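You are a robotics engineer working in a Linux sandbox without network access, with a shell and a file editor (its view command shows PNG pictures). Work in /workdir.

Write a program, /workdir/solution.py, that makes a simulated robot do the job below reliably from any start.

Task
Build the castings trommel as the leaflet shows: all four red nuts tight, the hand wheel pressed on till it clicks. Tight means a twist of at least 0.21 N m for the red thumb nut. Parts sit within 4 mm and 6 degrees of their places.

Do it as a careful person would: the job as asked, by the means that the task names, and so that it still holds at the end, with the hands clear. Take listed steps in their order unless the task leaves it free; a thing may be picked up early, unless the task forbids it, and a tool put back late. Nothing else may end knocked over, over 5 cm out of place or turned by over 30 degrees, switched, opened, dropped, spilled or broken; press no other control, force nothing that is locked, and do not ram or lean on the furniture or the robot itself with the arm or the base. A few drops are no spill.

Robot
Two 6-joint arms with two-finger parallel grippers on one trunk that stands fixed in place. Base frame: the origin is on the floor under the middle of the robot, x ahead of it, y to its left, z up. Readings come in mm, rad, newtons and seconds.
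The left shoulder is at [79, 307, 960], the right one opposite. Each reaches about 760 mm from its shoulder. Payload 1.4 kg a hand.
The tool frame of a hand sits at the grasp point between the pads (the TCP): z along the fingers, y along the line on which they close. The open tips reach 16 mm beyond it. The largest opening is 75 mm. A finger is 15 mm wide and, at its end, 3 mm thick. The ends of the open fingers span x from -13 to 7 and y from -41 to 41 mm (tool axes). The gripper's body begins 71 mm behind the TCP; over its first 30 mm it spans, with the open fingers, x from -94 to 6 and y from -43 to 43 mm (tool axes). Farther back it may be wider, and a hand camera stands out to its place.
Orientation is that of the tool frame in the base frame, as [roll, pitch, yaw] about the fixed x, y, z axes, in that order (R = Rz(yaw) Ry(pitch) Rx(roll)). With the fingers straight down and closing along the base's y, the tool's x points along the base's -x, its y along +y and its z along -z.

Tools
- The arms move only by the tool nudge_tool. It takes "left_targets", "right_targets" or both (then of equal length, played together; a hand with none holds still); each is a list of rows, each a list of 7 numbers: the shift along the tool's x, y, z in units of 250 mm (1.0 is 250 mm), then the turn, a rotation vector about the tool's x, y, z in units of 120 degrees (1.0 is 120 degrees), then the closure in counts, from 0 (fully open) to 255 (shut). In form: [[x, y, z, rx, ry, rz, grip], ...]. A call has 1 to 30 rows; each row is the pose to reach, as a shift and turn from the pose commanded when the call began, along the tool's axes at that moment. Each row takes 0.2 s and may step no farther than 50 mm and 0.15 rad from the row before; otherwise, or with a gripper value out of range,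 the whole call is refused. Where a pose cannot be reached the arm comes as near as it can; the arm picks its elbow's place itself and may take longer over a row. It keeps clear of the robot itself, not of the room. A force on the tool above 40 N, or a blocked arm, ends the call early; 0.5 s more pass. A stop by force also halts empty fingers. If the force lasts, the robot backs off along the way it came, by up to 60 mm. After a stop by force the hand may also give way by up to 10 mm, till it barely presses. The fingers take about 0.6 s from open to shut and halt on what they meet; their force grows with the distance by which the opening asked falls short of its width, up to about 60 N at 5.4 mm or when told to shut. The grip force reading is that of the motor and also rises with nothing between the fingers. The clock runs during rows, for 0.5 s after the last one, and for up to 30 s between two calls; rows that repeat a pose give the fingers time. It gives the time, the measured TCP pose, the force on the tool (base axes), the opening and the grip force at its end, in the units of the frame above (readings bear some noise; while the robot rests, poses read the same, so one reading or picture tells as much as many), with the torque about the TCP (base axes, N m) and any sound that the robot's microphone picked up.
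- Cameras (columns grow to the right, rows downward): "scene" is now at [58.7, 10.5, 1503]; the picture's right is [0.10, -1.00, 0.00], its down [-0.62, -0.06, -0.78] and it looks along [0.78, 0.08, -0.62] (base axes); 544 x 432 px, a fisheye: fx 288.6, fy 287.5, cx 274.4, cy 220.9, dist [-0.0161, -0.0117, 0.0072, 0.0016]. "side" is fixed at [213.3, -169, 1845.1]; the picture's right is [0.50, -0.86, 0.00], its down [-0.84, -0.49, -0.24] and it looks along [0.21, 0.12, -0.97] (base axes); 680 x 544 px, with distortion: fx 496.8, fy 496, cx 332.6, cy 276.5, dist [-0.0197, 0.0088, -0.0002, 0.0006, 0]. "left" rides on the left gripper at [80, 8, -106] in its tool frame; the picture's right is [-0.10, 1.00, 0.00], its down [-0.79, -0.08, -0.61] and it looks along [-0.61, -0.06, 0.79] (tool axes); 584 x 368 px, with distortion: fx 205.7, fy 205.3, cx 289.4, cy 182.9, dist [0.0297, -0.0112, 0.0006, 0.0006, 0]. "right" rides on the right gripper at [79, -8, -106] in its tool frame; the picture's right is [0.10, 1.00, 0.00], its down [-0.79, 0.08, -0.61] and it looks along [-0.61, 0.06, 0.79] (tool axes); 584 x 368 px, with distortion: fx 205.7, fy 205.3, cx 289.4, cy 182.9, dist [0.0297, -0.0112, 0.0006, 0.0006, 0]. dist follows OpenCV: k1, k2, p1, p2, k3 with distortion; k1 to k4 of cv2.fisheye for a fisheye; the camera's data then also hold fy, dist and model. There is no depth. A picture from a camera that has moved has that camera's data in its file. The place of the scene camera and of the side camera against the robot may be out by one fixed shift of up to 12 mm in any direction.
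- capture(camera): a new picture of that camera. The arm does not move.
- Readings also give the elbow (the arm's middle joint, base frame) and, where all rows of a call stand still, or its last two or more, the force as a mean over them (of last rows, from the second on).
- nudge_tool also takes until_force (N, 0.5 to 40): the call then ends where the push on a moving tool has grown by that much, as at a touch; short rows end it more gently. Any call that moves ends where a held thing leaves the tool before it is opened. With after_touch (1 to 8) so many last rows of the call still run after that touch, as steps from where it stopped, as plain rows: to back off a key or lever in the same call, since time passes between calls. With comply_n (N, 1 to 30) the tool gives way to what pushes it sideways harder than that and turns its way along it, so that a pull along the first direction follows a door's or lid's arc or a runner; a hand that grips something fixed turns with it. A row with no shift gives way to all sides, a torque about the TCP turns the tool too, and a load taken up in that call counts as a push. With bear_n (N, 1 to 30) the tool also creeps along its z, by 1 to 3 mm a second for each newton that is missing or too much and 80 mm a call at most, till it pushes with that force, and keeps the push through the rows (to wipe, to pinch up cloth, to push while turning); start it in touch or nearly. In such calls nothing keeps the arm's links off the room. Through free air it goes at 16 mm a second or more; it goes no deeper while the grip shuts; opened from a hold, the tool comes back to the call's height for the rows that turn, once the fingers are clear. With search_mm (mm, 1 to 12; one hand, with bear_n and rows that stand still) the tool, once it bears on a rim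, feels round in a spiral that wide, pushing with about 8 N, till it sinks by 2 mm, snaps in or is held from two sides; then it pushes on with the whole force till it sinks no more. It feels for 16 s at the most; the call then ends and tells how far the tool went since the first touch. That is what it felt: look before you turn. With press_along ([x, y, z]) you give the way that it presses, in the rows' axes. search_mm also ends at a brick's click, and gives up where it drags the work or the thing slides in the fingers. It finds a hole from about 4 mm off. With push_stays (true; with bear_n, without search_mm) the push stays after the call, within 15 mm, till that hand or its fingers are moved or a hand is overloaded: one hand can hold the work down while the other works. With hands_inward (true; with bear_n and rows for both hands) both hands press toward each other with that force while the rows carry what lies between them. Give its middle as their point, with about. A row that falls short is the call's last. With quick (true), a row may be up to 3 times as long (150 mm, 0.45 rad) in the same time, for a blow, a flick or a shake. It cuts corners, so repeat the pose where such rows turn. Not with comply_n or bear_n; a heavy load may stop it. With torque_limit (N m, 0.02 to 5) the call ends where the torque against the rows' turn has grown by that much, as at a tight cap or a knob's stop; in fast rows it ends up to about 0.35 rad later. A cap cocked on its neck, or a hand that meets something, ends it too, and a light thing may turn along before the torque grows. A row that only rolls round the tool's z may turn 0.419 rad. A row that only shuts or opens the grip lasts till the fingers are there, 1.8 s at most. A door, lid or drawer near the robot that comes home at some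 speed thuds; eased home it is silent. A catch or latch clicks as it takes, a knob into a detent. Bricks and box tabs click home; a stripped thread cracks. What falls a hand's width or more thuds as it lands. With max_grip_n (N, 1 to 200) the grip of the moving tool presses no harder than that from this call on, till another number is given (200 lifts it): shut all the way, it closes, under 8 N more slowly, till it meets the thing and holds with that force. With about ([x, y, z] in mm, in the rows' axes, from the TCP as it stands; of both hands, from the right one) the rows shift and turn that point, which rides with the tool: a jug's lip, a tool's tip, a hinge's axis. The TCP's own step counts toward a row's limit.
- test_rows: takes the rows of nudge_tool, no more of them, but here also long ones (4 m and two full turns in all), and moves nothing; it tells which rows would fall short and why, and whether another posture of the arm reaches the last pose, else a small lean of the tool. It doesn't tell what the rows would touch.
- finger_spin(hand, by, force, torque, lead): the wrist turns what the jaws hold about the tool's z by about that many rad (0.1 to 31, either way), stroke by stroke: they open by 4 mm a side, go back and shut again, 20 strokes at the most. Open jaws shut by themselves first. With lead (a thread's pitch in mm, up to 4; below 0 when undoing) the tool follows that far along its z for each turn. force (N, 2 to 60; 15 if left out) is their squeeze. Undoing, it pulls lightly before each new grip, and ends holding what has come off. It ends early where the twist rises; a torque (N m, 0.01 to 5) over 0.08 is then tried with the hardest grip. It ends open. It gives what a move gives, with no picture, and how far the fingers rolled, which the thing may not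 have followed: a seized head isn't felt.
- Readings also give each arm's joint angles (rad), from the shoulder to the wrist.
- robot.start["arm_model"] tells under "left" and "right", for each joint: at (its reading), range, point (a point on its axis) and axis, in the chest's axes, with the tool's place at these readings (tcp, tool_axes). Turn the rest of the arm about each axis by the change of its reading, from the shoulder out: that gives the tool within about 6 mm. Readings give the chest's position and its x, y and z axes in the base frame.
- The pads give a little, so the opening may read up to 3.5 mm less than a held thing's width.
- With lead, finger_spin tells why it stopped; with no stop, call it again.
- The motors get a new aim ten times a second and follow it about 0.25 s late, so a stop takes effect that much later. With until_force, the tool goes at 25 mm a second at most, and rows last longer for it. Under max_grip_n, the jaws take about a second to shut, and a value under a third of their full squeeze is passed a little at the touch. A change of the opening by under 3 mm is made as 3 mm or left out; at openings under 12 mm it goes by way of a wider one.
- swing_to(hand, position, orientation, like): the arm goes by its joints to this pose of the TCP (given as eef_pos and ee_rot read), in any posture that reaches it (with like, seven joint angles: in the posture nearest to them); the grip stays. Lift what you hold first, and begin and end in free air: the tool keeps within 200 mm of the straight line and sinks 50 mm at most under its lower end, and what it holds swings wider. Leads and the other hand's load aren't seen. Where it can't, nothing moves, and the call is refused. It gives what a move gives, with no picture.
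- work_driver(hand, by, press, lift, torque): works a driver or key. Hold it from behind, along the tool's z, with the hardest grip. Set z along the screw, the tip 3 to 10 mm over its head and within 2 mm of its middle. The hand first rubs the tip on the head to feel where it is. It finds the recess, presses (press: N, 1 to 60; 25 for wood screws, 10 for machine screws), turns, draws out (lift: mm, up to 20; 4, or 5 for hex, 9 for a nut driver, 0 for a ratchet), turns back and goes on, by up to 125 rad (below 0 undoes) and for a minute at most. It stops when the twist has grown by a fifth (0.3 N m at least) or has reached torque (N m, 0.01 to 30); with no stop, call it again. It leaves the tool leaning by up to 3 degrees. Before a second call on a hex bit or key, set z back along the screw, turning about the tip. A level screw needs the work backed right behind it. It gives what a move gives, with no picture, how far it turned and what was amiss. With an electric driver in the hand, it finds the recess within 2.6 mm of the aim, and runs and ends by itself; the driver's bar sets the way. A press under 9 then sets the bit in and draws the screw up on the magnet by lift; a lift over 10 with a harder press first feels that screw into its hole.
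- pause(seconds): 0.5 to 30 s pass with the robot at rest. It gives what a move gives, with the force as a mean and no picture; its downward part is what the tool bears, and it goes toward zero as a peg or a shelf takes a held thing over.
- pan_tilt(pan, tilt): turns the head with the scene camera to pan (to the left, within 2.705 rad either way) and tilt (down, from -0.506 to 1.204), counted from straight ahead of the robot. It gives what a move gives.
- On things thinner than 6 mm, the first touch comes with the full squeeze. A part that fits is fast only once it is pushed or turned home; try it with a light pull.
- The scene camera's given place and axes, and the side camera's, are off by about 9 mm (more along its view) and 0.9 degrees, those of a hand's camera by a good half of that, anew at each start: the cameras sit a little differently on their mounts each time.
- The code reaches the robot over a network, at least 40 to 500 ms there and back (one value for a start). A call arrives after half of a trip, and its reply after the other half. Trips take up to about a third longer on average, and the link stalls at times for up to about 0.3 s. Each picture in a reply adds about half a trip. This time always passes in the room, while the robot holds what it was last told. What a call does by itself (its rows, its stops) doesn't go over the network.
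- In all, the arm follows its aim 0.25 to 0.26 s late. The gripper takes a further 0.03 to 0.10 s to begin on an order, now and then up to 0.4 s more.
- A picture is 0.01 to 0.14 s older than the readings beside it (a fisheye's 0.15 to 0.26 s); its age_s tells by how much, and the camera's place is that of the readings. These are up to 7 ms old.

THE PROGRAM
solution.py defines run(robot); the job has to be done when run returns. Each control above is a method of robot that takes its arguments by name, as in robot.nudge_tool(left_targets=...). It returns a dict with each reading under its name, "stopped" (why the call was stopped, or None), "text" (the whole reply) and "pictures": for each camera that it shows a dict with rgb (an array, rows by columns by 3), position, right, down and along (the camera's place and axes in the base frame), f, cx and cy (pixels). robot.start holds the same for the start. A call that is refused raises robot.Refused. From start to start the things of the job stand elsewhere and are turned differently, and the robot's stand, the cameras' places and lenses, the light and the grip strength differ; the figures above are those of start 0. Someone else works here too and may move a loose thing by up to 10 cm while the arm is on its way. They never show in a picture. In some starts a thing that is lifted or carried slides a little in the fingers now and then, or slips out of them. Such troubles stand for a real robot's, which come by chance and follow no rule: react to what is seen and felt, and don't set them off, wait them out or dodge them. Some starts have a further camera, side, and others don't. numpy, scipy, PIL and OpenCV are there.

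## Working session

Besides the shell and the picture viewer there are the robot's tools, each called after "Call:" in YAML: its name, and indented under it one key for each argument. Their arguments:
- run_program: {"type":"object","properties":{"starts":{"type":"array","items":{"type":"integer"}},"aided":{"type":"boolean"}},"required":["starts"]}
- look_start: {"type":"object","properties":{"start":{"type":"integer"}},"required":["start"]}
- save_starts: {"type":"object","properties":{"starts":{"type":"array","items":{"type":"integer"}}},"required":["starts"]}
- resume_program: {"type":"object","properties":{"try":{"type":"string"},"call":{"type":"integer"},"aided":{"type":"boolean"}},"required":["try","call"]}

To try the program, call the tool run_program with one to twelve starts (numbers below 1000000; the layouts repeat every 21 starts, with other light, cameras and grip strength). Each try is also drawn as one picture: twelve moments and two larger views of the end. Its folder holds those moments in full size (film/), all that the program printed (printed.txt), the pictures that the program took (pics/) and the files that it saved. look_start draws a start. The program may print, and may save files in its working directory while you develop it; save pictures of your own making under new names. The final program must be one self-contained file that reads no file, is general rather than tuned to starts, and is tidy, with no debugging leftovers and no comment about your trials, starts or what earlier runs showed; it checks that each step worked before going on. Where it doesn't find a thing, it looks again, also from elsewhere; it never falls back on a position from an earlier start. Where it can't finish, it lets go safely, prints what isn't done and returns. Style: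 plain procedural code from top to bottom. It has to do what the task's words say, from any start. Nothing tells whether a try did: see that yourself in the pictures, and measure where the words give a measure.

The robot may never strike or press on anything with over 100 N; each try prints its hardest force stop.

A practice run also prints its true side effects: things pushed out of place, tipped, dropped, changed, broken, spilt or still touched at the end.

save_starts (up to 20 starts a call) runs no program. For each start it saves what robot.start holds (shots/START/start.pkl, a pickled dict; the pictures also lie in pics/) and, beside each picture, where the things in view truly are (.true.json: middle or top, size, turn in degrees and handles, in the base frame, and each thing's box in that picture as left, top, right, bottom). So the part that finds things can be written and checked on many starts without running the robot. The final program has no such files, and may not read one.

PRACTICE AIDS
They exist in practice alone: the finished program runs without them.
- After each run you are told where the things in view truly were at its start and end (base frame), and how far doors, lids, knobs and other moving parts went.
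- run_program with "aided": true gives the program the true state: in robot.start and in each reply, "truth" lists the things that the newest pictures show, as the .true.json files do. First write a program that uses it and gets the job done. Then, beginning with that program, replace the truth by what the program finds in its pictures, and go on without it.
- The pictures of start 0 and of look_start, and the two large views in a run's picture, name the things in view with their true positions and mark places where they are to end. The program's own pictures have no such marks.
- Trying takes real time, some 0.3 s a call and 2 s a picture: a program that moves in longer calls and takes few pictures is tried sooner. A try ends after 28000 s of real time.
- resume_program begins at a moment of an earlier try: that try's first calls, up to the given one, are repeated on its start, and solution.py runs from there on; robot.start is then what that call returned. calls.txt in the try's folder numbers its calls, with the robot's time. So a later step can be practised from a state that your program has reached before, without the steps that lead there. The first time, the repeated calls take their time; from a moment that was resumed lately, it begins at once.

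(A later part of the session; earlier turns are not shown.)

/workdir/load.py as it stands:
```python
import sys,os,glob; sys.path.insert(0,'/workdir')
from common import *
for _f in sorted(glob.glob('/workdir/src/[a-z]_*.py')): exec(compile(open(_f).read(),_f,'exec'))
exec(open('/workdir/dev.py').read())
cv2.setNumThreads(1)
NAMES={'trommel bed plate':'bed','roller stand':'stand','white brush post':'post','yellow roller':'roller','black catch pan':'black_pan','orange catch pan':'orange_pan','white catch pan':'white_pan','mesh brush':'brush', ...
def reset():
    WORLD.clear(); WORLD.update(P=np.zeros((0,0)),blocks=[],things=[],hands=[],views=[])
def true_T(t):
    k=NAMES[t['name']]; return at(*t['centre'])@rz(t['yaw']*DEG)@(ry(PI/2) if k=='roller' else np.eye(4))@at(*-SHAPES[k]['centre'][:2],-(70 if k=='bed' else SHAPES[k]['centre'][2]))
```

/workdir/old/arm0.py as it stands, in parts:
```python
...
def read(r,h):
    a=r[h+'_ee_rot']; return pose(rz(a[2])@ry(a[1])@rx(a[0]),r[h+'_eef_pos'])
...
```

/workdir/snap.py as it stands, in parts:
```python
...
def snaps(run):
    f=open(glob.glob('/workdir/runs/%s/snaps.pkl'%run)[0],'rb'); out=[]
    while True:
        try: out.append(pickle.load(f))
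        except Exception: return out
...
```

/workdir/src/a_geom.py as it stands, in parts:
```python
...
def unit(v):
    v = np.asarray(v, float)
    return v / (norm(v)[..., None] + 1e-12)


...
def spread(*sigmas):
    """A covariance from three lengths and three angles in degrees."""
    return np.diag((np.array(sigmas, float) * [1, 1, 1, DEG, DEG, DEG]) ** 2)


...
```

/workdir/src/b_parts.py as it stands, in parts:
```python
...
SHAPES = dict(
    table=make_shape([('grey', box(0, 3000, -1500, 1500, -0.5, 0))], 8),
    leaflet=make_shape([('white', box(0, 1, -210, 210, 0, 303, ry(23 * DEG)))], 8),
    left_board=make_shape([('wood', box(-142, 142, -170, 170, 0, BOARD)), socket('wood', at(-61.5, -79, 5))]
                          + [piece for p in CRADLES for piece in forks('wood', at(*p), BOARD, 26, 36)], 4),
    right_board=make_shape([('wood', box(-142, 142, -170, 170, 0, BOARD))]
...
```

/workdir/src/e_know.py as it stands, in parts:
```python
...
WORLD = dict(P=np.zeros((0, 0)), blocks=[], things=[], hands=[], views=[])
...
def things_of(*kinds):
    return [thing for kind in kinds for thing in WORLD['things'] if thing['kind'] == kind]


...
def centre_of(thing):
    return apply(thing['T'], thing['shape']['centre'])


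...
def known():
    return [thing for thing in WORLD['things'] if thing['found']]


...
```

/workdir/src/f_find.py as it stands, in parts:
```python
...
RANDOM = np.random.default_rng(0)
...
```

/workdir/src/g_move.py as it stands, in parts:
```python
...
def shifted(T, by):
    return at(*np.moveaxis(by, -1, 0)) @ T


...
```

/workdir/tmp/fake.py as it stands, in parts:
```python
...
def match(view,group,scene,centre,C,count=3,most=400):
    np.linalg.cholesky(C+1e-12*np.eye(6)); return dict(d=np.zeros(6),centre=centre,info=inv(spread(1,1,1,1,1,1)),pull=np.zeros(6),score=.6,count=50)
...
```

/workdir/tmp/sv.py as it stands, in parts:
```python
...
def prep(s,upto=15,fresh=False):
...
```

View /workdir/tmp/v.png

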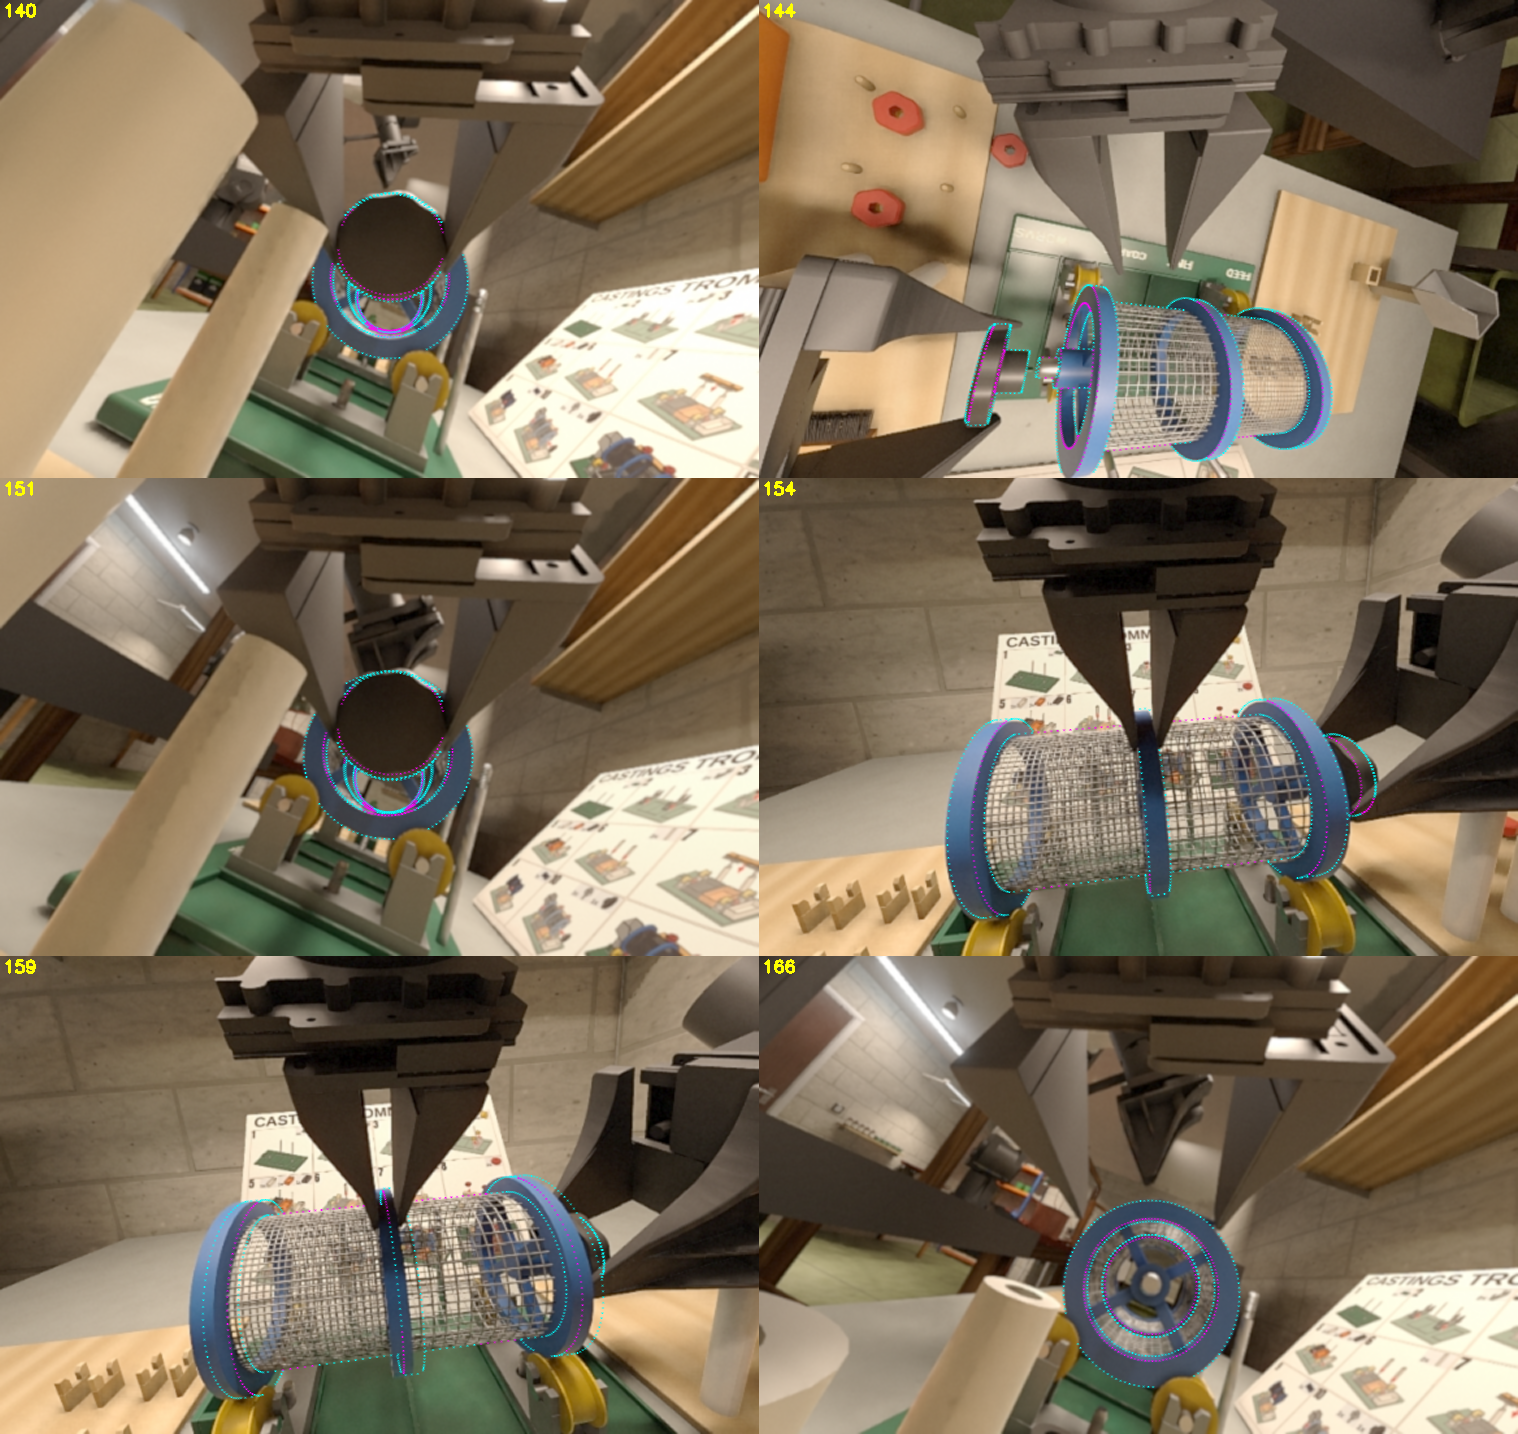

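```bash
cd /workdir && export OMP_NUM_THREADS=1 OPENBLAS_NUM_THREADS=1; ls runs/012_start180/film; grep -A60 'plan wheel' runs/012_start201/log.txt | cut -c1-150 | tail -22; python3 snap.py 012_start180 144 --crop 50,50,290,350 --s 3 --raw --o tmp/a.png; python3 snap.py 012_start180 166 --crop 220,170,400,370 --s 4.5 --raw --o tmp/b.png; python3 -c "
import cv2,numpy as np
a=cv2.imread('tmp/a.png');b=cv2.imread('tmp/b.png');print(a.shape,b.shape)
cv2.imwrite('tmp/v.png',np.hstack([a[:900,:720],b[:900,:810]]))"
```

```text
00_0s.png
01_16s.png
02_37s.png
03_63s.png
04_88s.png
05_107s.png
06_128s.png
07_158s.png
08_190s.png
09_230s.png
10_279s.png
11_328s.png
 164   386   .pic c=right f=bed:0.57(2.1) wheel:0.35(3.1)
 164   386 == over real=627 cpu=43
 167   394   .pic c=left f=bed:0.67(1.9) drum:0.57(0.7) wheel:0.63(4.4)
 169   399   .pic c=left f=bed:0.63(0.8) drum:0.58(0.4)
 171   405 at grasp miss=[ 0.   0.7 -0.1]
 173   408 == held real=668 cpu=44
 174   408   .pic c=right f=bed:0.46(0.6) drum:0.50(2.2)
 175   411 hover off=[ 1.5 -1.1 16.8]
 176   414 peck off=[-1.2  0.6  9.6]
 177   414   .pic c=left f=bed:0.60(2.9)
 178   421 rub off=[-1.  -2.   7.5]
 179   421   .pic c=left f=bed:0.63(1.2)
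 179   421 == rubbed real=723 cpu=45
 180   423 press F=6 off=[-1.8 -3.  -1.5] tilt=1.52 helper=[-0.7 -0.4  0.9]
 181   425 press F=10 off=[-1.6 -2.4 -6.5] tilt=0.87 helper=[-1.2 -0.   0.6]
 182   426 press F=14 off=[ -2.9  -2.8 -12.6] tilt=1.49 helper=[-2.1  3.8  0.2]
 183   426   .pic c=left f=bed:0.45(3.0)
 184   429 eased off=[-1.9 -1.3 -8.7]
 189   437   .pic c=right f=bed:0.45(2.0) drum:0.53(1.0)
 190   437 left shift=[-2.3  3.4 -4.8]
 190   437   .pic c=right f=bed:0.44(0.9) wheel:0.34(9.2)
 190   437 == end real=774 cpu=46
(900, 1440, 3) (891, 1620, 3)Traceback (most recent call last):
  File "<string>", line 4, in <module>
    cv2.imwrite('tmp/v.png',np.hstack([a[:900,:720],b[:900,:810]]))
                            ~~~~~~~~~^^^^^^^^^^^^^^^^^^^^^^^^^^^^^
    return _nx.concatenate(arrs, 1, dtype=dtype, casting=casting)
           ~~~~~~~~~~~~~~~^^^^^^^^^^^^^^^^^^^^^^^^^^^^^^^^^^^^^^^
ValueError: all the input array dimensions except for the concatenation axis must match exactly, but along dimension 0, the array at index 0 has size 900 and the array at index 1 has size 891
```

View /workdir/tmp/v.png

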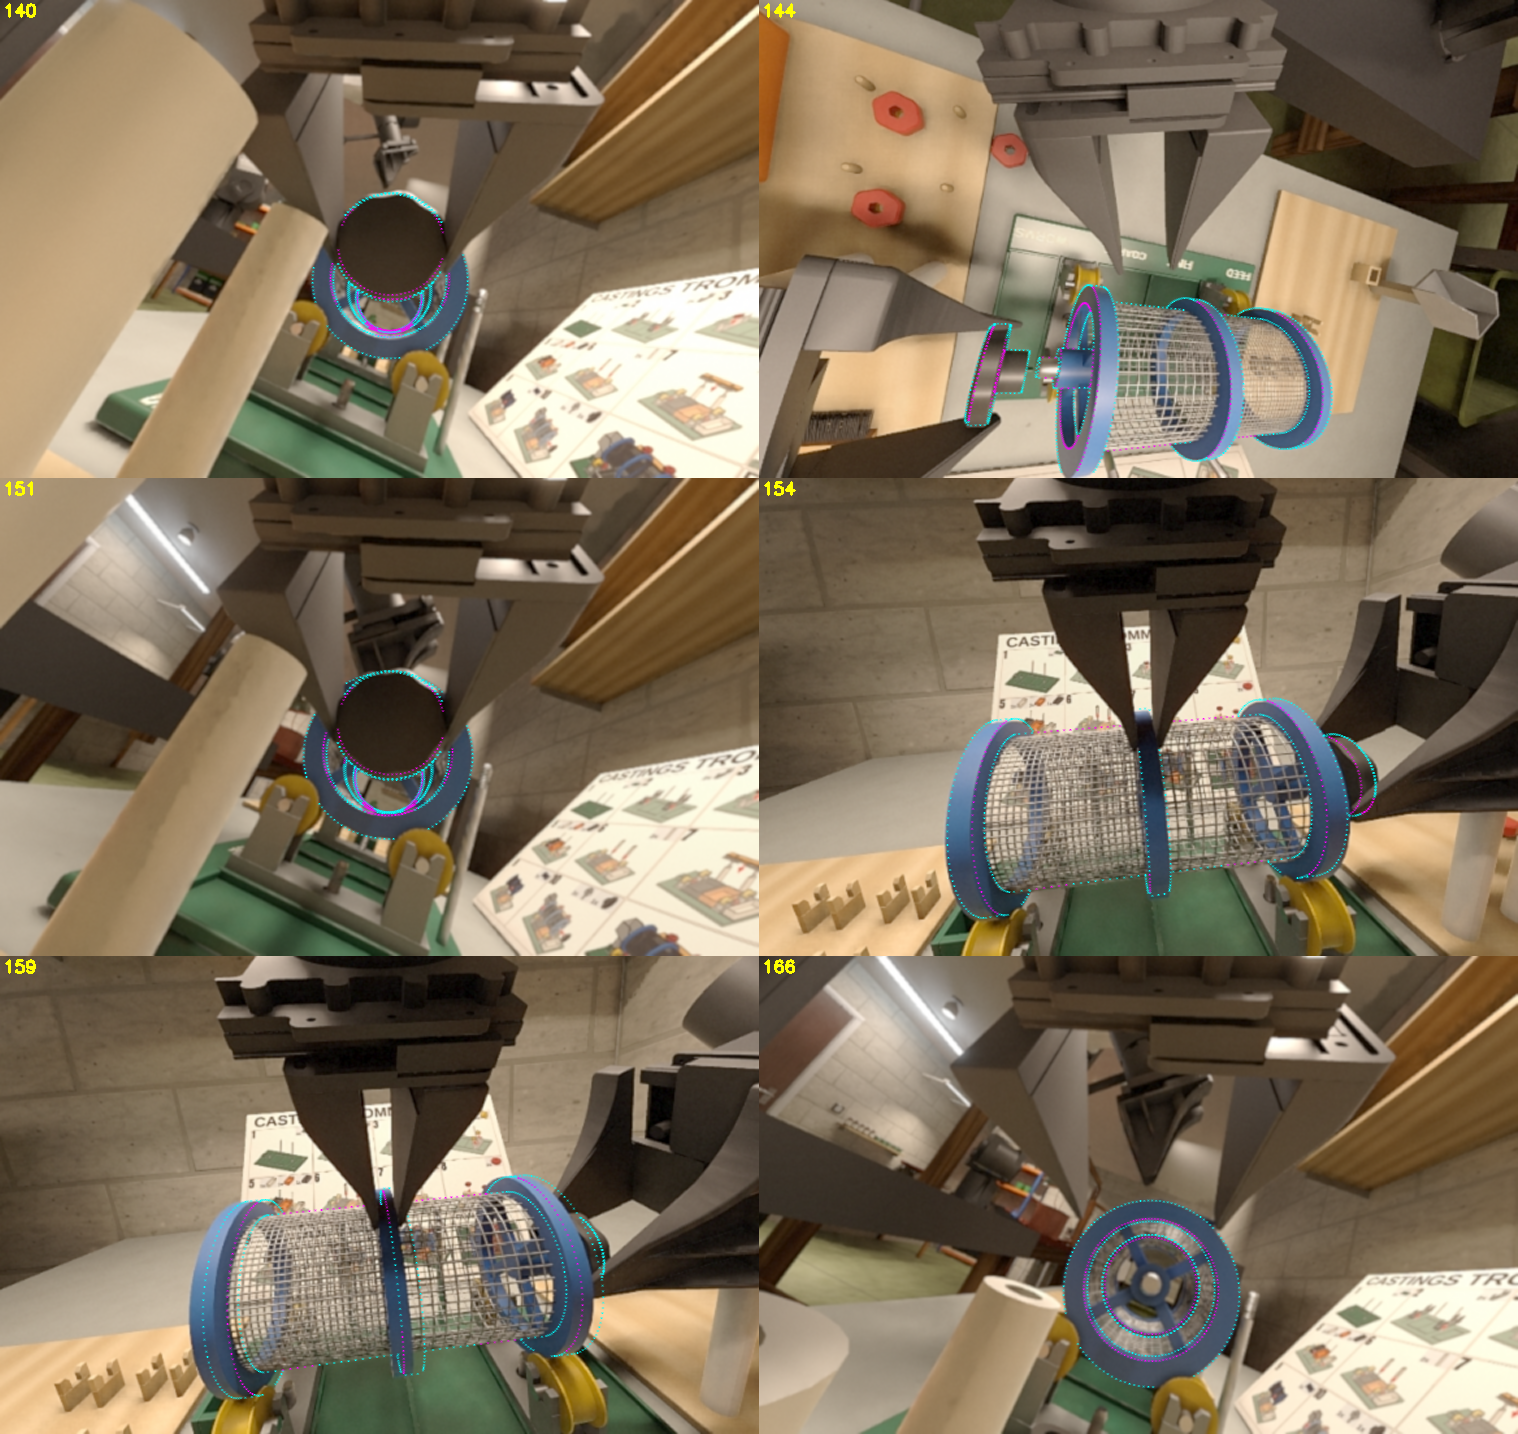

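```bash
cd /workdir && export OMP_NUM_THREADS=1 OPENBLAS_NUM_THREADS=1; python3 snap.py 012_start201 190 --crop 200,140,400,368 --s 3 --raw --o tmp/c.png --cols 1; python3 snap.py 012_start180 166 --crop 230,150,380,368 --s 3 --raw --o tmp/b.png --cols 1;  python3 -c "
import cv2,numpy as np
a=cv2.imread('tmp/a.png');b=cv2.imread('tmp/b.png');c=cv2.imread('tmp/c.png')
a=np.vstack([a[30:380,60:680],a[560:860,100:720]])
cv2.imwrite('tmp/v.png',np.hstack([a,b[:650],c[:650]]))"
```

```text
(no output)
```

View /workdir/tmp/v.png

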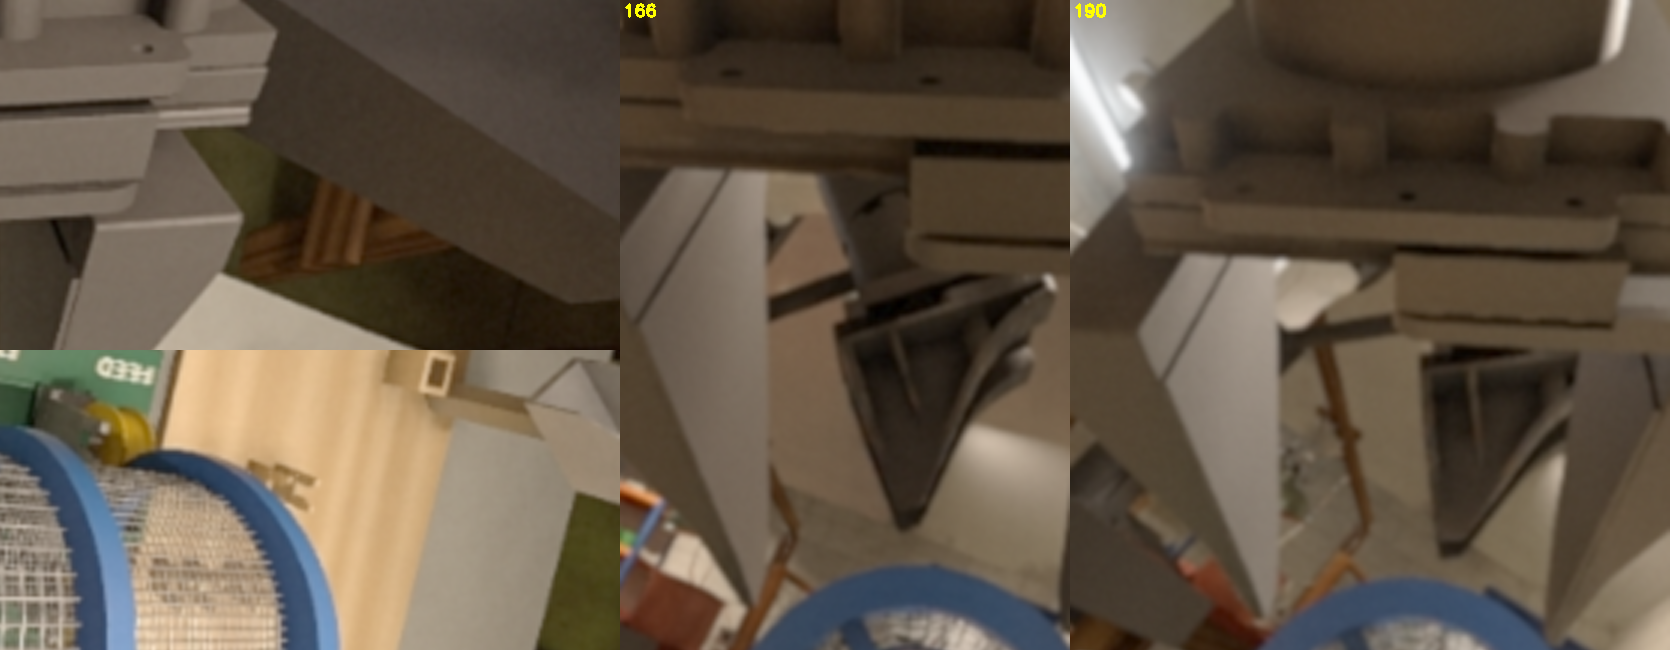

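```bash
cd /workdir && export OMP_NUM_THREADS=1 OPENBLAS_NUM_THREADS=1; cat > raw.py <<'E'
# usage: raw.py RUN:n:x0,y0,x1,y1:scale ...   (coords in the turned picture)
import sys,pickle,cv2,numpy as np
def snaps(run):
    f=open('/workdir/runs/%s/snaps.pkl'%run,'rb'); out={}
    while True:
        try:
            p=pickle.load(f)
            if 'png' in p: out[p['n']]=p
        except Exception: return out
ims=[]
for a in sys.argv[1:]:
    r,n,c,s=a.split(':'); p=snaps(r)[int(n)]; im=cv2.imdecode(p['png'],1)[...,::-1]
    if p['name'] in('left','right'): im=im[::-1,::-1]
    if c: x0,y0,x1,y1=map(int,c.split(',')); im=im[y0:y1,x0:x1]
    im=cv2.resize(np.ascontiguousarray(im),None,fx=float(s),fy=float(s),interpolation=cv2.INTER_CUBIC); cv2.putText(im,n,(3,14),0,0.5,(0,255,255),2); ims.append(im)
H=max(i.shape[0] for i in ims)
cv2.imwrite('/workdir/tmp/v.png',np.hstack([np.pad(i,((0,H-i.shape[0]),(0,2),(0,0))) for i in ims]))
E
python3 raw.py 012_start180:144:60,60,220,190:2.5 012_start180:144:150,230,280,340:3.5 012_start201:190:220,170,400,368:2
```

```text
(no output)
```

View /workdir/tmp/v.png

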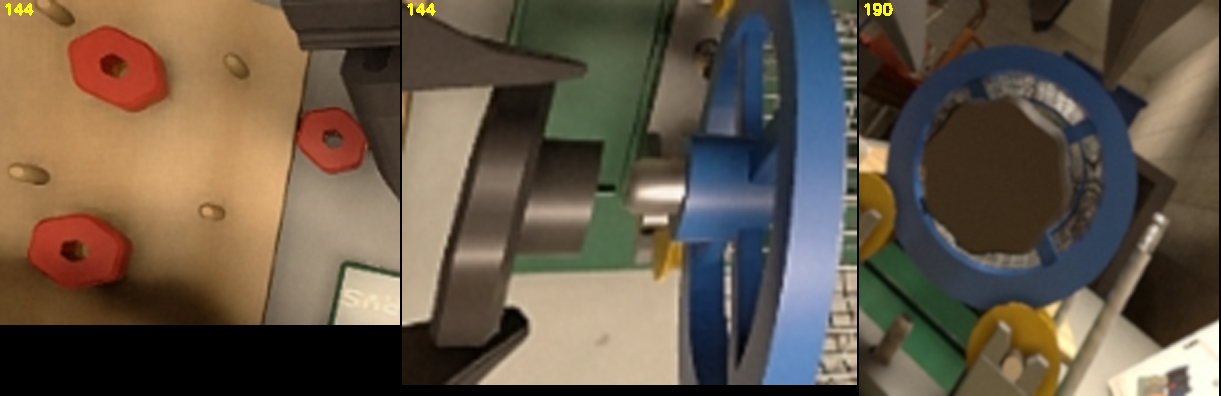

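```bash
cd /workdir && cat tmp/fake.py tmp/dry.py load.py tmp/par.sh tmp/mk.py; grep -h -o 'heard[^|]*' runs/01*/log.txt | sort | uniq -c | head; grep -h -o 'stopped=[^=]*' runs/01*/log.txt | sed 's/[0-9.]\+/N/g' | sort | uniq -c | cut -c1-200
```

```text
# smoke test of solution.py (dev build) with a kinematic fake robot: python3 tmp/fake.py START...
import sys,os,pickle,time
for S in map(int,sys.argv[1:]):
    d='/tmp/fk_start%d'%S; os.makedirs(d,exist_ok=True); os.chdir(d); G={'__name__':'sol'}
    exec(compile(open('/workdir/solution.py').read(),'solution.py','exec'),G)
    exec('''
class Robot:
    Refused=ValueError; t=0
    def __init__(s):
        s.h=[dict(shoulder=np.array([60,300*k,960.]),q=PARKED*[k,1,1,1,1,1],w=75.,side=k,name=n) for k,n in((1,'left'),(-1,'right'))]; s.start=s.reply()
    def reply(s,text=''):
        r=dict(t=s.t,stopped=None,text=text)
        for h in s.h:
            T=plain_pose(h,h['q']); q=h['q']; k=-h['side']; n=h['name']
            r.update({n+'_eef_pos':T[:3,3],n+'_ee_rot':Rotation.from_matrix(T[:3,:3]).as_euler('xyz'),n+'_width':h['w'],n+'_ft_torque':[0,0,0],n+'_force':[0,0,0],n+'_joint angles':[k*q[0],q[1],0,q[2],q[3],k*q[4]+PI/2,k*q[5]]})
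        return r
    def nudge_tool(s,**k):
        for h in s.h:
            rows=k.get(h['name']+'_targets')
            if rows:
                rows=np.array(rows); assert 1<=len(rows)<=30 and np.isfinite(rows).all(); P=np.array([np.eye(4)]+[pose(rotv(r[3:6]*120*DEG),r[:3]*250) for r in rows]); D=inv(P[:-1])@P[1:]; f=3 if k.get('quick') else 1
                assert norm(D[:,:3,3]).max()<50*f and Rotation.from_matrix(D[:,:3,:3]).magnitude().max()<.15*f
                h['q']=plain_joints(h,plain_pose(h,h['q'])@P[-1]); o=(255-rows[-1,6])/3.4; h['w']=o if o>0.1 else h['w'] if h.get('shut') else WORLD.pop('due',27.); h['shut']=o<=0.1; n=len(rows)
        s.t+=n*.2+.9; return s.reply('heard: click' if WORLD.get('pressing') else '')
    def pause(s,**k): return s.reply()
    pan_tilt=pause
    def capture(s,camera):
        s.t+=.6; return dict(s.reply(),pictures={camera:dict(rgb=np.zeros((368,584,3),np.uint8),right=X,down=Y,along=Z,position=0*X,f=205.,cx=290.,cy=183.)})
def match(view,group,scene,centre,C,count=3,most=400):
    np.linalg.cholesky(C+1e-12*np.eye(6)); return dict(d=np.zeros(6),centre=centre,info=inv(spread(1,1,1,1,1,1)),pull=np.zeros(6),score=.6,count=50)
def take_stock():
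    if 'head' in WORLD: return
    r=WORLD['robot']; WORLD.update(pickle.load(open('/workdir/tmp/d%d.pkl'%(START%21),'rb')),robot=r)
    for t in WORLD['things']: t['shape']=SHAPES[t['kind']]
    for b in WORLD['blocks']:
        if 'hand' in b: b.setdefault('on',b['hand'])
    note_readings(r.reply())
    for h in WORLD['hands']: h.update(aim=plain_pose(h,h['q']),looks=0)
def find(t,*a,**k): t['found']=t['T'][2,3]>0; return t['found']
def fresh_clues(): return []
def keep_view(v): pass
def rub(hand,tool,axis,*a,_r=rub,**k): _r(hand,tool,axis,*a,**k); glide(hand,shifted(tool,-5*axis))
def pick_up(t,p,_p=pick_up): WORLD['due']=p['width']; _p(t,p)
BACKLASH=BACKLASH*1e-3; STIFFNESS=STIFFNESS*30
def checkpoint(tag): pass
def _flush(): pass
t0=time.time(); R=Robot(); run(R)
L=open('log.txt').read()
import re
out=['%s %s%.1f#%s%s'%(m[0][:3],m[1][0],float(m[2]),m[3],'*'*(m[4]=='True')) if m[0] else 'ERR(%s)'%m[5] for m in re.findall(r'plan (\\w+) hand=(\\w+) cost=(\\S+) k=(\\d+) spot=(\\w+)|ERROR e=(.*)',L)]
print(START,'cpu %.0f sim %.0f'%(time.time()-t0,R.t),' '.join(out),L[L.index('CRASH'):][-700:] if 'CRASH' in L else '',flush=True)
''',G)
exec(open('/workdir/load.py').read())
def loadw(s):
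    reset(); WORLD.update(pickle.load(open('/workdir/tmp/d%d.pkl'%s,'rb')))
    for t in WORLD['things']: t['shape']=SHAPES[t['kind']]
    for b in WORLD['blocks']:
        if 'hand' in b: b.setdefault('on',b['hand'])
    for h in WORLD['hands']: h['q']=PARKED*[h['side'],1,1,1,1,1]; h['aim']=plain_pose(h,h['q'])
    refresh()
CNT=dict(rows=0,calls=0,looks=0)
def play(moves,**o):
    for h,poses,op in moves:
        D=inv(np.r_[[h['aim']],np.asarray(poses)[:-1]])@np.asarray(poses)
        assert norm(D[:,:3,3]).max()<50 and Rotation.from_matrix(D[:,:3,:3]).magnitude().max()<.15
        op=np.broadcast_to(op,len(poses))[-1]
        h.update(aim=poses[-1],opening=op,q=plain_joints(h,poses[-1]),width=op if op else WORLD.get('due',0)); CNT['rows']+=len(poses); CNT['calls']+=1
    refresh(); return True
def look(c,t=None): CNT['looks']+=1
def measure(*a,**k): return dict(good=True,score=1)
def level_out(t): pass
def watch(*a): return False
def rub(hand,tool,axis,*a): glide(hand,shifted(tool,-5*axis))
OUT=[]
def note(tag,**k):
    if tag.startswith('plan'): OUT.append('%s %s%.1f#%d%s'%(tag[5:8],k['hand'][0],k['cost'],k['k'],'*'*k['spot']))
_ol=onlooker
def onlooker(h,p,a):
    r=_ol(h,p,a); OUT.append('eye%.0f'%(r*norm(h['camera']['T'][:3,3]-p))); return r
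_pu=pick_up
def pick_up(t,p): WORLD['due']=p['width']; _pu(t,p)
BACKLASH=BACKLASH*1e-3; STIFFNESS=STIFFNESS*1e3
if sys.argv[0].endswith('dry.py'):
  for s in map(int,sys.argv[1:]):
    loadw(s); OUT.clear(); t0=time.time(); CNT.update(rows=0,calls=0,looks=0)
    bed=the('bed')
    if os.environ.get('BX'):
        bed['local']=at(float(os.environ['BX']),(the('left_board')['T'][1,3]+the('right_board')['T'][1,3])/2,bed['T'][2,3])@rz(-PI/2); refresh()
    for kind,place,entry in STEPS:
        t=[t for t in things_of(kind) if t['place'] is None][0]; goal=dict(base=the('drum' if kind=='wheel' else 'bed'),place=place,entry=entry)
        try:
            if not t['found']: raise RuntimeError('nf '+kind)
            mount(t,goal)
        except RuntimeError as e:
            OUT.append('FAIL(%s)'%e)
            for h in WORLD['hands']: h.update(holds=None,q=PARKED*[h['side'],1,1,1,1,1]); h['aim']=plain_pose(h,h['q'])
        t.update(hand=None,on=None,local=goal['base']['T']@place@at(z=-7.5*(kind=='nut')),place=place,found=True); refresh()
        if kind=='nut':
            try: plan_strokes(t,t['T'])
            except RuntimeError as e: OUT.append('FAIL(%s)'%e)
    print(s,'y%.0f %.0fs'%(bed['T'][1,3],time.time()-t0),list(CNT.values()),' '.join(OUT),flush=True)
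import sys,os,glob; sys.path.insert(0,'/workdir')
from common import *
for _f in sorted(glob.glob('/workdir/src/[a-z]_*.py')): exec(compile(open(_f).read(),_f,'exec'))
exec(open('/workdir/dev.py').read())
cv2.setNumThreads(1)
NAMES={'trommel bed plate':'bed','roller stand':'stand','white brush post':'post','yellow roller':'roller','black catch pan':'black_pan','orange catch pan':'orange_pan','white catch pan':'white_pan','mesh brush':'brush','mesh drum':'drum','feed hopper':'hopper','red thumb nut':'nut'}
def reset():
    WORLD.clear(); WORLD.update(P=np.zeros((0,0)),blocks=[],things=[],hands=[],views=[])
def true_T(t):
    k=NAMES[t['name']]; return at(*t['centre'])@rz(t['yaw']*DEG)@(ry(PI/2) if k=='roller' else np.eye(4))@at(*-SHAPES[k]['centre'][:2],-(70 if k=='bed' else SHAPES[k]['centre'][2]))
export OMP_NUM_THREADS=1 OPENBLAS_NUM_THREADS=1; (python3 $1 0 1 2 3 4 5 6 7 8 9 10 > tmp/o1.txt 2>&1 &  python3 $1 11 12 13 14 15 16 17 18 19 20 > tmp/o2.txt 2>&1; wait); cat tmp/o1.txt tmp/o2.txt
# rebuild cached worlds with every part found (for dry runs)
exec(open('/workdir/tmp/sv.py').read())
for s in map(int,sys.argv[1:]):
    tr=prep(s,0,True); cl=[clues(v) for v in WORLD['views']]; front=the('table')['T'][0,3]; out=[]
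    b=[t for t in tr if 'bed' in t['name']][0]; off=np.r_[the('bed')['T'][:2,3]-b['centre'][:2],0]
    for t in WORLD['things']:
        if not (t['found'] or find_in_holder(t)):
            B=the('left_board' if t['kind'] in('drum','hopper','stand','roller') else 'right_board')['T']
            find(t,cl[:1] if s==0 and t['kind']=='drum' else cl,(front+250,B[1,3],0),(250,300,PI))
            cs=[np.array(x['centre'])+off for x in tr if NAMES.get(x['name'])==t['kind']]
            P=apply(t['T'],t['shape']['corners']); c=(P.min(0)+P.max(0))/2
            e=min([min(norm(c-x),norm(centre_of(t)-x)) for x in cs]) if cs and t['kind']!='nut' else 0
            out.append('%s %s%s'%(t['kind'][:3],','.join('%.0f'%(100*x) for x in sorted([r[0] for r in t['results']])[::-1][:2]),' E%.0f'%e if e>9 else ''))
    print(s,'|'.join(out)); WORLD['views']=[]; pickle.dump(WORLD,open('tmp/d%d.pkl'%s,'wb'))
      1 heard: thud
      8 stopped=None text
      1 stopped=stopped in row N (left hand): the held thing left the tool; the commanded pose is now the measured one text
      4 stopped=stopped in row N (left hand): the torque grew by the amount asked; the commanded pose is now the measured one text
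```

```bash
cd /workdir && grep -H -B3 -A2 'held thing left\|heard' runs/01*/log.txt | cut -c1-260; cat tmp/sv.py; export OMP_NUM_THREADS=1; cat > tmp/hd.py <<'E'
exec(open('/workdir/tmp/sv.py').read())
for s in map(int,sys.argv[1:]):
    prep(s,0,True); v=WORLD['views'][0]
    reset(); WORLD.update(pickle.load(open('/workdir/tmp/d%d.pkl'%s,'rb')))
    for t in WORLD['things']: t['shape']=SHAPES[t['kind']]
    v['T']=WORLD['head']['T']; o=[]
    for t in things_of('drum','hopper','post'):
        r=[]
        for d in [0*X]+[unit(np.r_[RANDOM.normal(size=2),0])*RANDOM.uniform(30,90) for _ in range(4)]:
            u=dict(t,T=shifted(t['T'],d)); r.append(match(v,[u],[k for k in known() if k is not t]+[u],centre_of(u),spread(2,2,2,.5,.5,.5),1,200)['score'])
        o.append('%s %.0f/%.0f'%(t['kind'][0],100*r[0],100*max(r[1:])))
    print(s,*o,end=' | ')
E
sh tmp/par.sh tmp/hd.py
```

```text
runs/010_start33/log.txt- 140   292   .pic c=left f=bed:0.56(0.6) left_:0.64(1.4) right:0.79(2.5) drum:0.58(0.2)
runs/010_start33/log.txt- 141   296 peck off=[ 4.3  1.5 -1.8]
runs/010_start33/log.txt- 142   300 wiggle off=[ 4.2  1.5 -1.5]
runs/010_start33/log.txt: 143   302 !! nudge_tool stopped=None text=left joints allow a turn about the tool's z of: [2.618, -1.396] | heard: thud
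runs/010_start33/log.txt- 144   302 hover off=[-8.5 -4.9  8.6]
runs/010_start33/log.txt- 144   302   .pic c=left f=bed:0.56(0.5) left_:0.65(1.4) right:0.79(1.4) drum:0.60(0.1)
--
runs/010_start96/log.txt-  36    99   .pic c=left f=bed:0.59(2.8) right:0.60(3.1) stand:0.69(1.7)
runs/010_start96/log.txt-  37   101 still off=[ 4.1  1.7 28.8]
runs/010_start96/log.txt-  38   102 opened moved=[ -5.6   6.7 -17.7]
runs/010_start96/log.txt:  39   103 !! nudge_tool stopped=stopped in row 4 (left hand): the held thing left the tool; the commanded pose is now the measured one text=left joints allow a turn about the tool's z of: [1.222, -2.967] | stopped in row 4 (left hand)
runs/010_start96/log.txt-  39   103 backed miss=[  8.9  -5.3 -42.7]
runs/010_start96/log.txt-  40   103 left fit=[-5.5  4.5  8.8  1.8 -5.9 -0.4]
exec(open('/workdir/load.py').read())
KINDS=['table','leaflet','bed','left_board','right_board']
PARTS=['drum','orange_pan','black_pan','wheel','brush']+['roller']*4+['nut']*4+['post']*2+['white_pan','hopper','stand','stand']
def prep(s,upto=15,fresh=False):
    f='tmp/w%d.pkl'%s
    V,tr=survey_log(s)
    if os.path.exists(f) and not fresh:
        reset(); WORLD.update(pickle.load(open(f,'rb'))); return tr
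    reset(); add_hands(V[0][2])
    for k in KINDS+PARTS: add_thing(k)
    v=make_view(V[0][1],'scene'); cam=v['camera']=add_camera('scene',v['given'],spread(7,7,10,.6,.6,.6))
    find_landmarks(v)
    for t in things_of(*LANDMARKS): measure(v,[t],0.25,rough=2)
    H={h['name']:h for h in WORLD['hands']}; N=[]
    for c,p,r in V[1:]:
        note_readings(r); H[c].setdefault('looks',0); globals()['call']=lambda *a,**k:dict(pictures={c:p}); w=look(H[c]['camera']); keep_view(w); w['anchor']=the(c+'_board'); w['local']=inv(w['anchor']['T'])@w['T']
    b=[t for t in tr if 'bed' in t['name']][0]
    0 and print(s,np.array(N),the('bed')['T'][:2,3]-b['centre'][:2],[h['errors'][:3] for h in H.values()])
    v['T']=cam['T']
    for w in WORLD['views'][1:]: w['T']=w['anchor']['T']@w['local']
    front=the('table')['T'][0,3]
    for t in WORLD['things'][5:5+upto]:
        T=search_area(t)
        if T is not None:
            T,C,sc=examine(t['shape'],T,spread(2,2,1,2,2,2),WORLD['views']); suppose(t,T,C+spread(1,1,1,1,1,1),GROUND); t['results']=[(sc,)]
        else: find(t,WORLD['views'],(front+265,50,0),(275,670,PI))
    for w in WORLD['views']: w['slopes']={}
    pickle.dump(WORLD,open(f,'wb')); return tr
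if __name__=='__main__' and len(sys.argv)>1 and sys.argv[0].endswith('sv.py'):
    for s in map(int,sys.argv[1:]): prep(s,fresh=True)
Traceback (most recent call last):
  File "/workdir/tmp/hd.py", line 6, in <module>
    v['T']=WORLD['head']['T']; o=[]
           ~~~~~^^^^^^^^
KeyError: 'head'
Traceback (most recent call last):
  File "/workdir/tmp/hd.py", line 6, in <module>
    v['T']=WORLD['head']['T']; o=[]
           ~~~~~^^^^^^^^
KeyError: 'head'
```

```bash
cd /workdir && sed -i "s/v\['T'\]=WORLD\['head'\]\['T'\]; o=\[\]/o=[]/" tmp/hd.py && sh tmp/par.sh tmp/hd.py
```

```text
0 d 70/12 h 44/17 p 27/13 p 28/10 | 1 d 61/12 h 52/10 p 37/18 p 33/14 | 2 d 54/14 h 37/13 p 49/32 p 32/19 | 3 d 68/14 h 52/21 p 42/16 p 43/13 | 4 d 63/13 h 46/17 p 47/21 p 44/9 | 5 d 17/16 h 25/20 p 33/26 p 43/19 | 6 d 65/10 h 50/29 p 33/13 p 36/21 | 7 d 66/19 h 43/19 p 19/15 p 22/17 | 8 d 68/14 h 45/15 p 40/17 p 48/17 | 9 d 61/14 h 42/18 p 43/17 p 32/26 | 10 d 68/16 h 50/13 p 36/12 p 29/22 | 11 d 63/16 h 59/20 p 51/20 p 44/13 | 12 d 60/13 h 44/18 p 58/19 p 50/8 | 13 d 67/19 h 57/17 p 46/31 p 56/17 | 14 d 70/11 h 46/30 p 54/19 p 48/27 | 15 d 71/13 h 55/21 p 41/22 p 36/12 | 16 d 64/14 h 48/14 p 41/17 p 34/16 | 17 d 57/13 h 54/15 p 40/11 p 48/12 | 18 d 55/13 h 31/12 p 38/13 p 32/11 | 19 d 60/13 h 44/17 p 37/15 p 38/12 | 20 d 67/12 h 51/15 p 30/25 p 28/21 | 
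```

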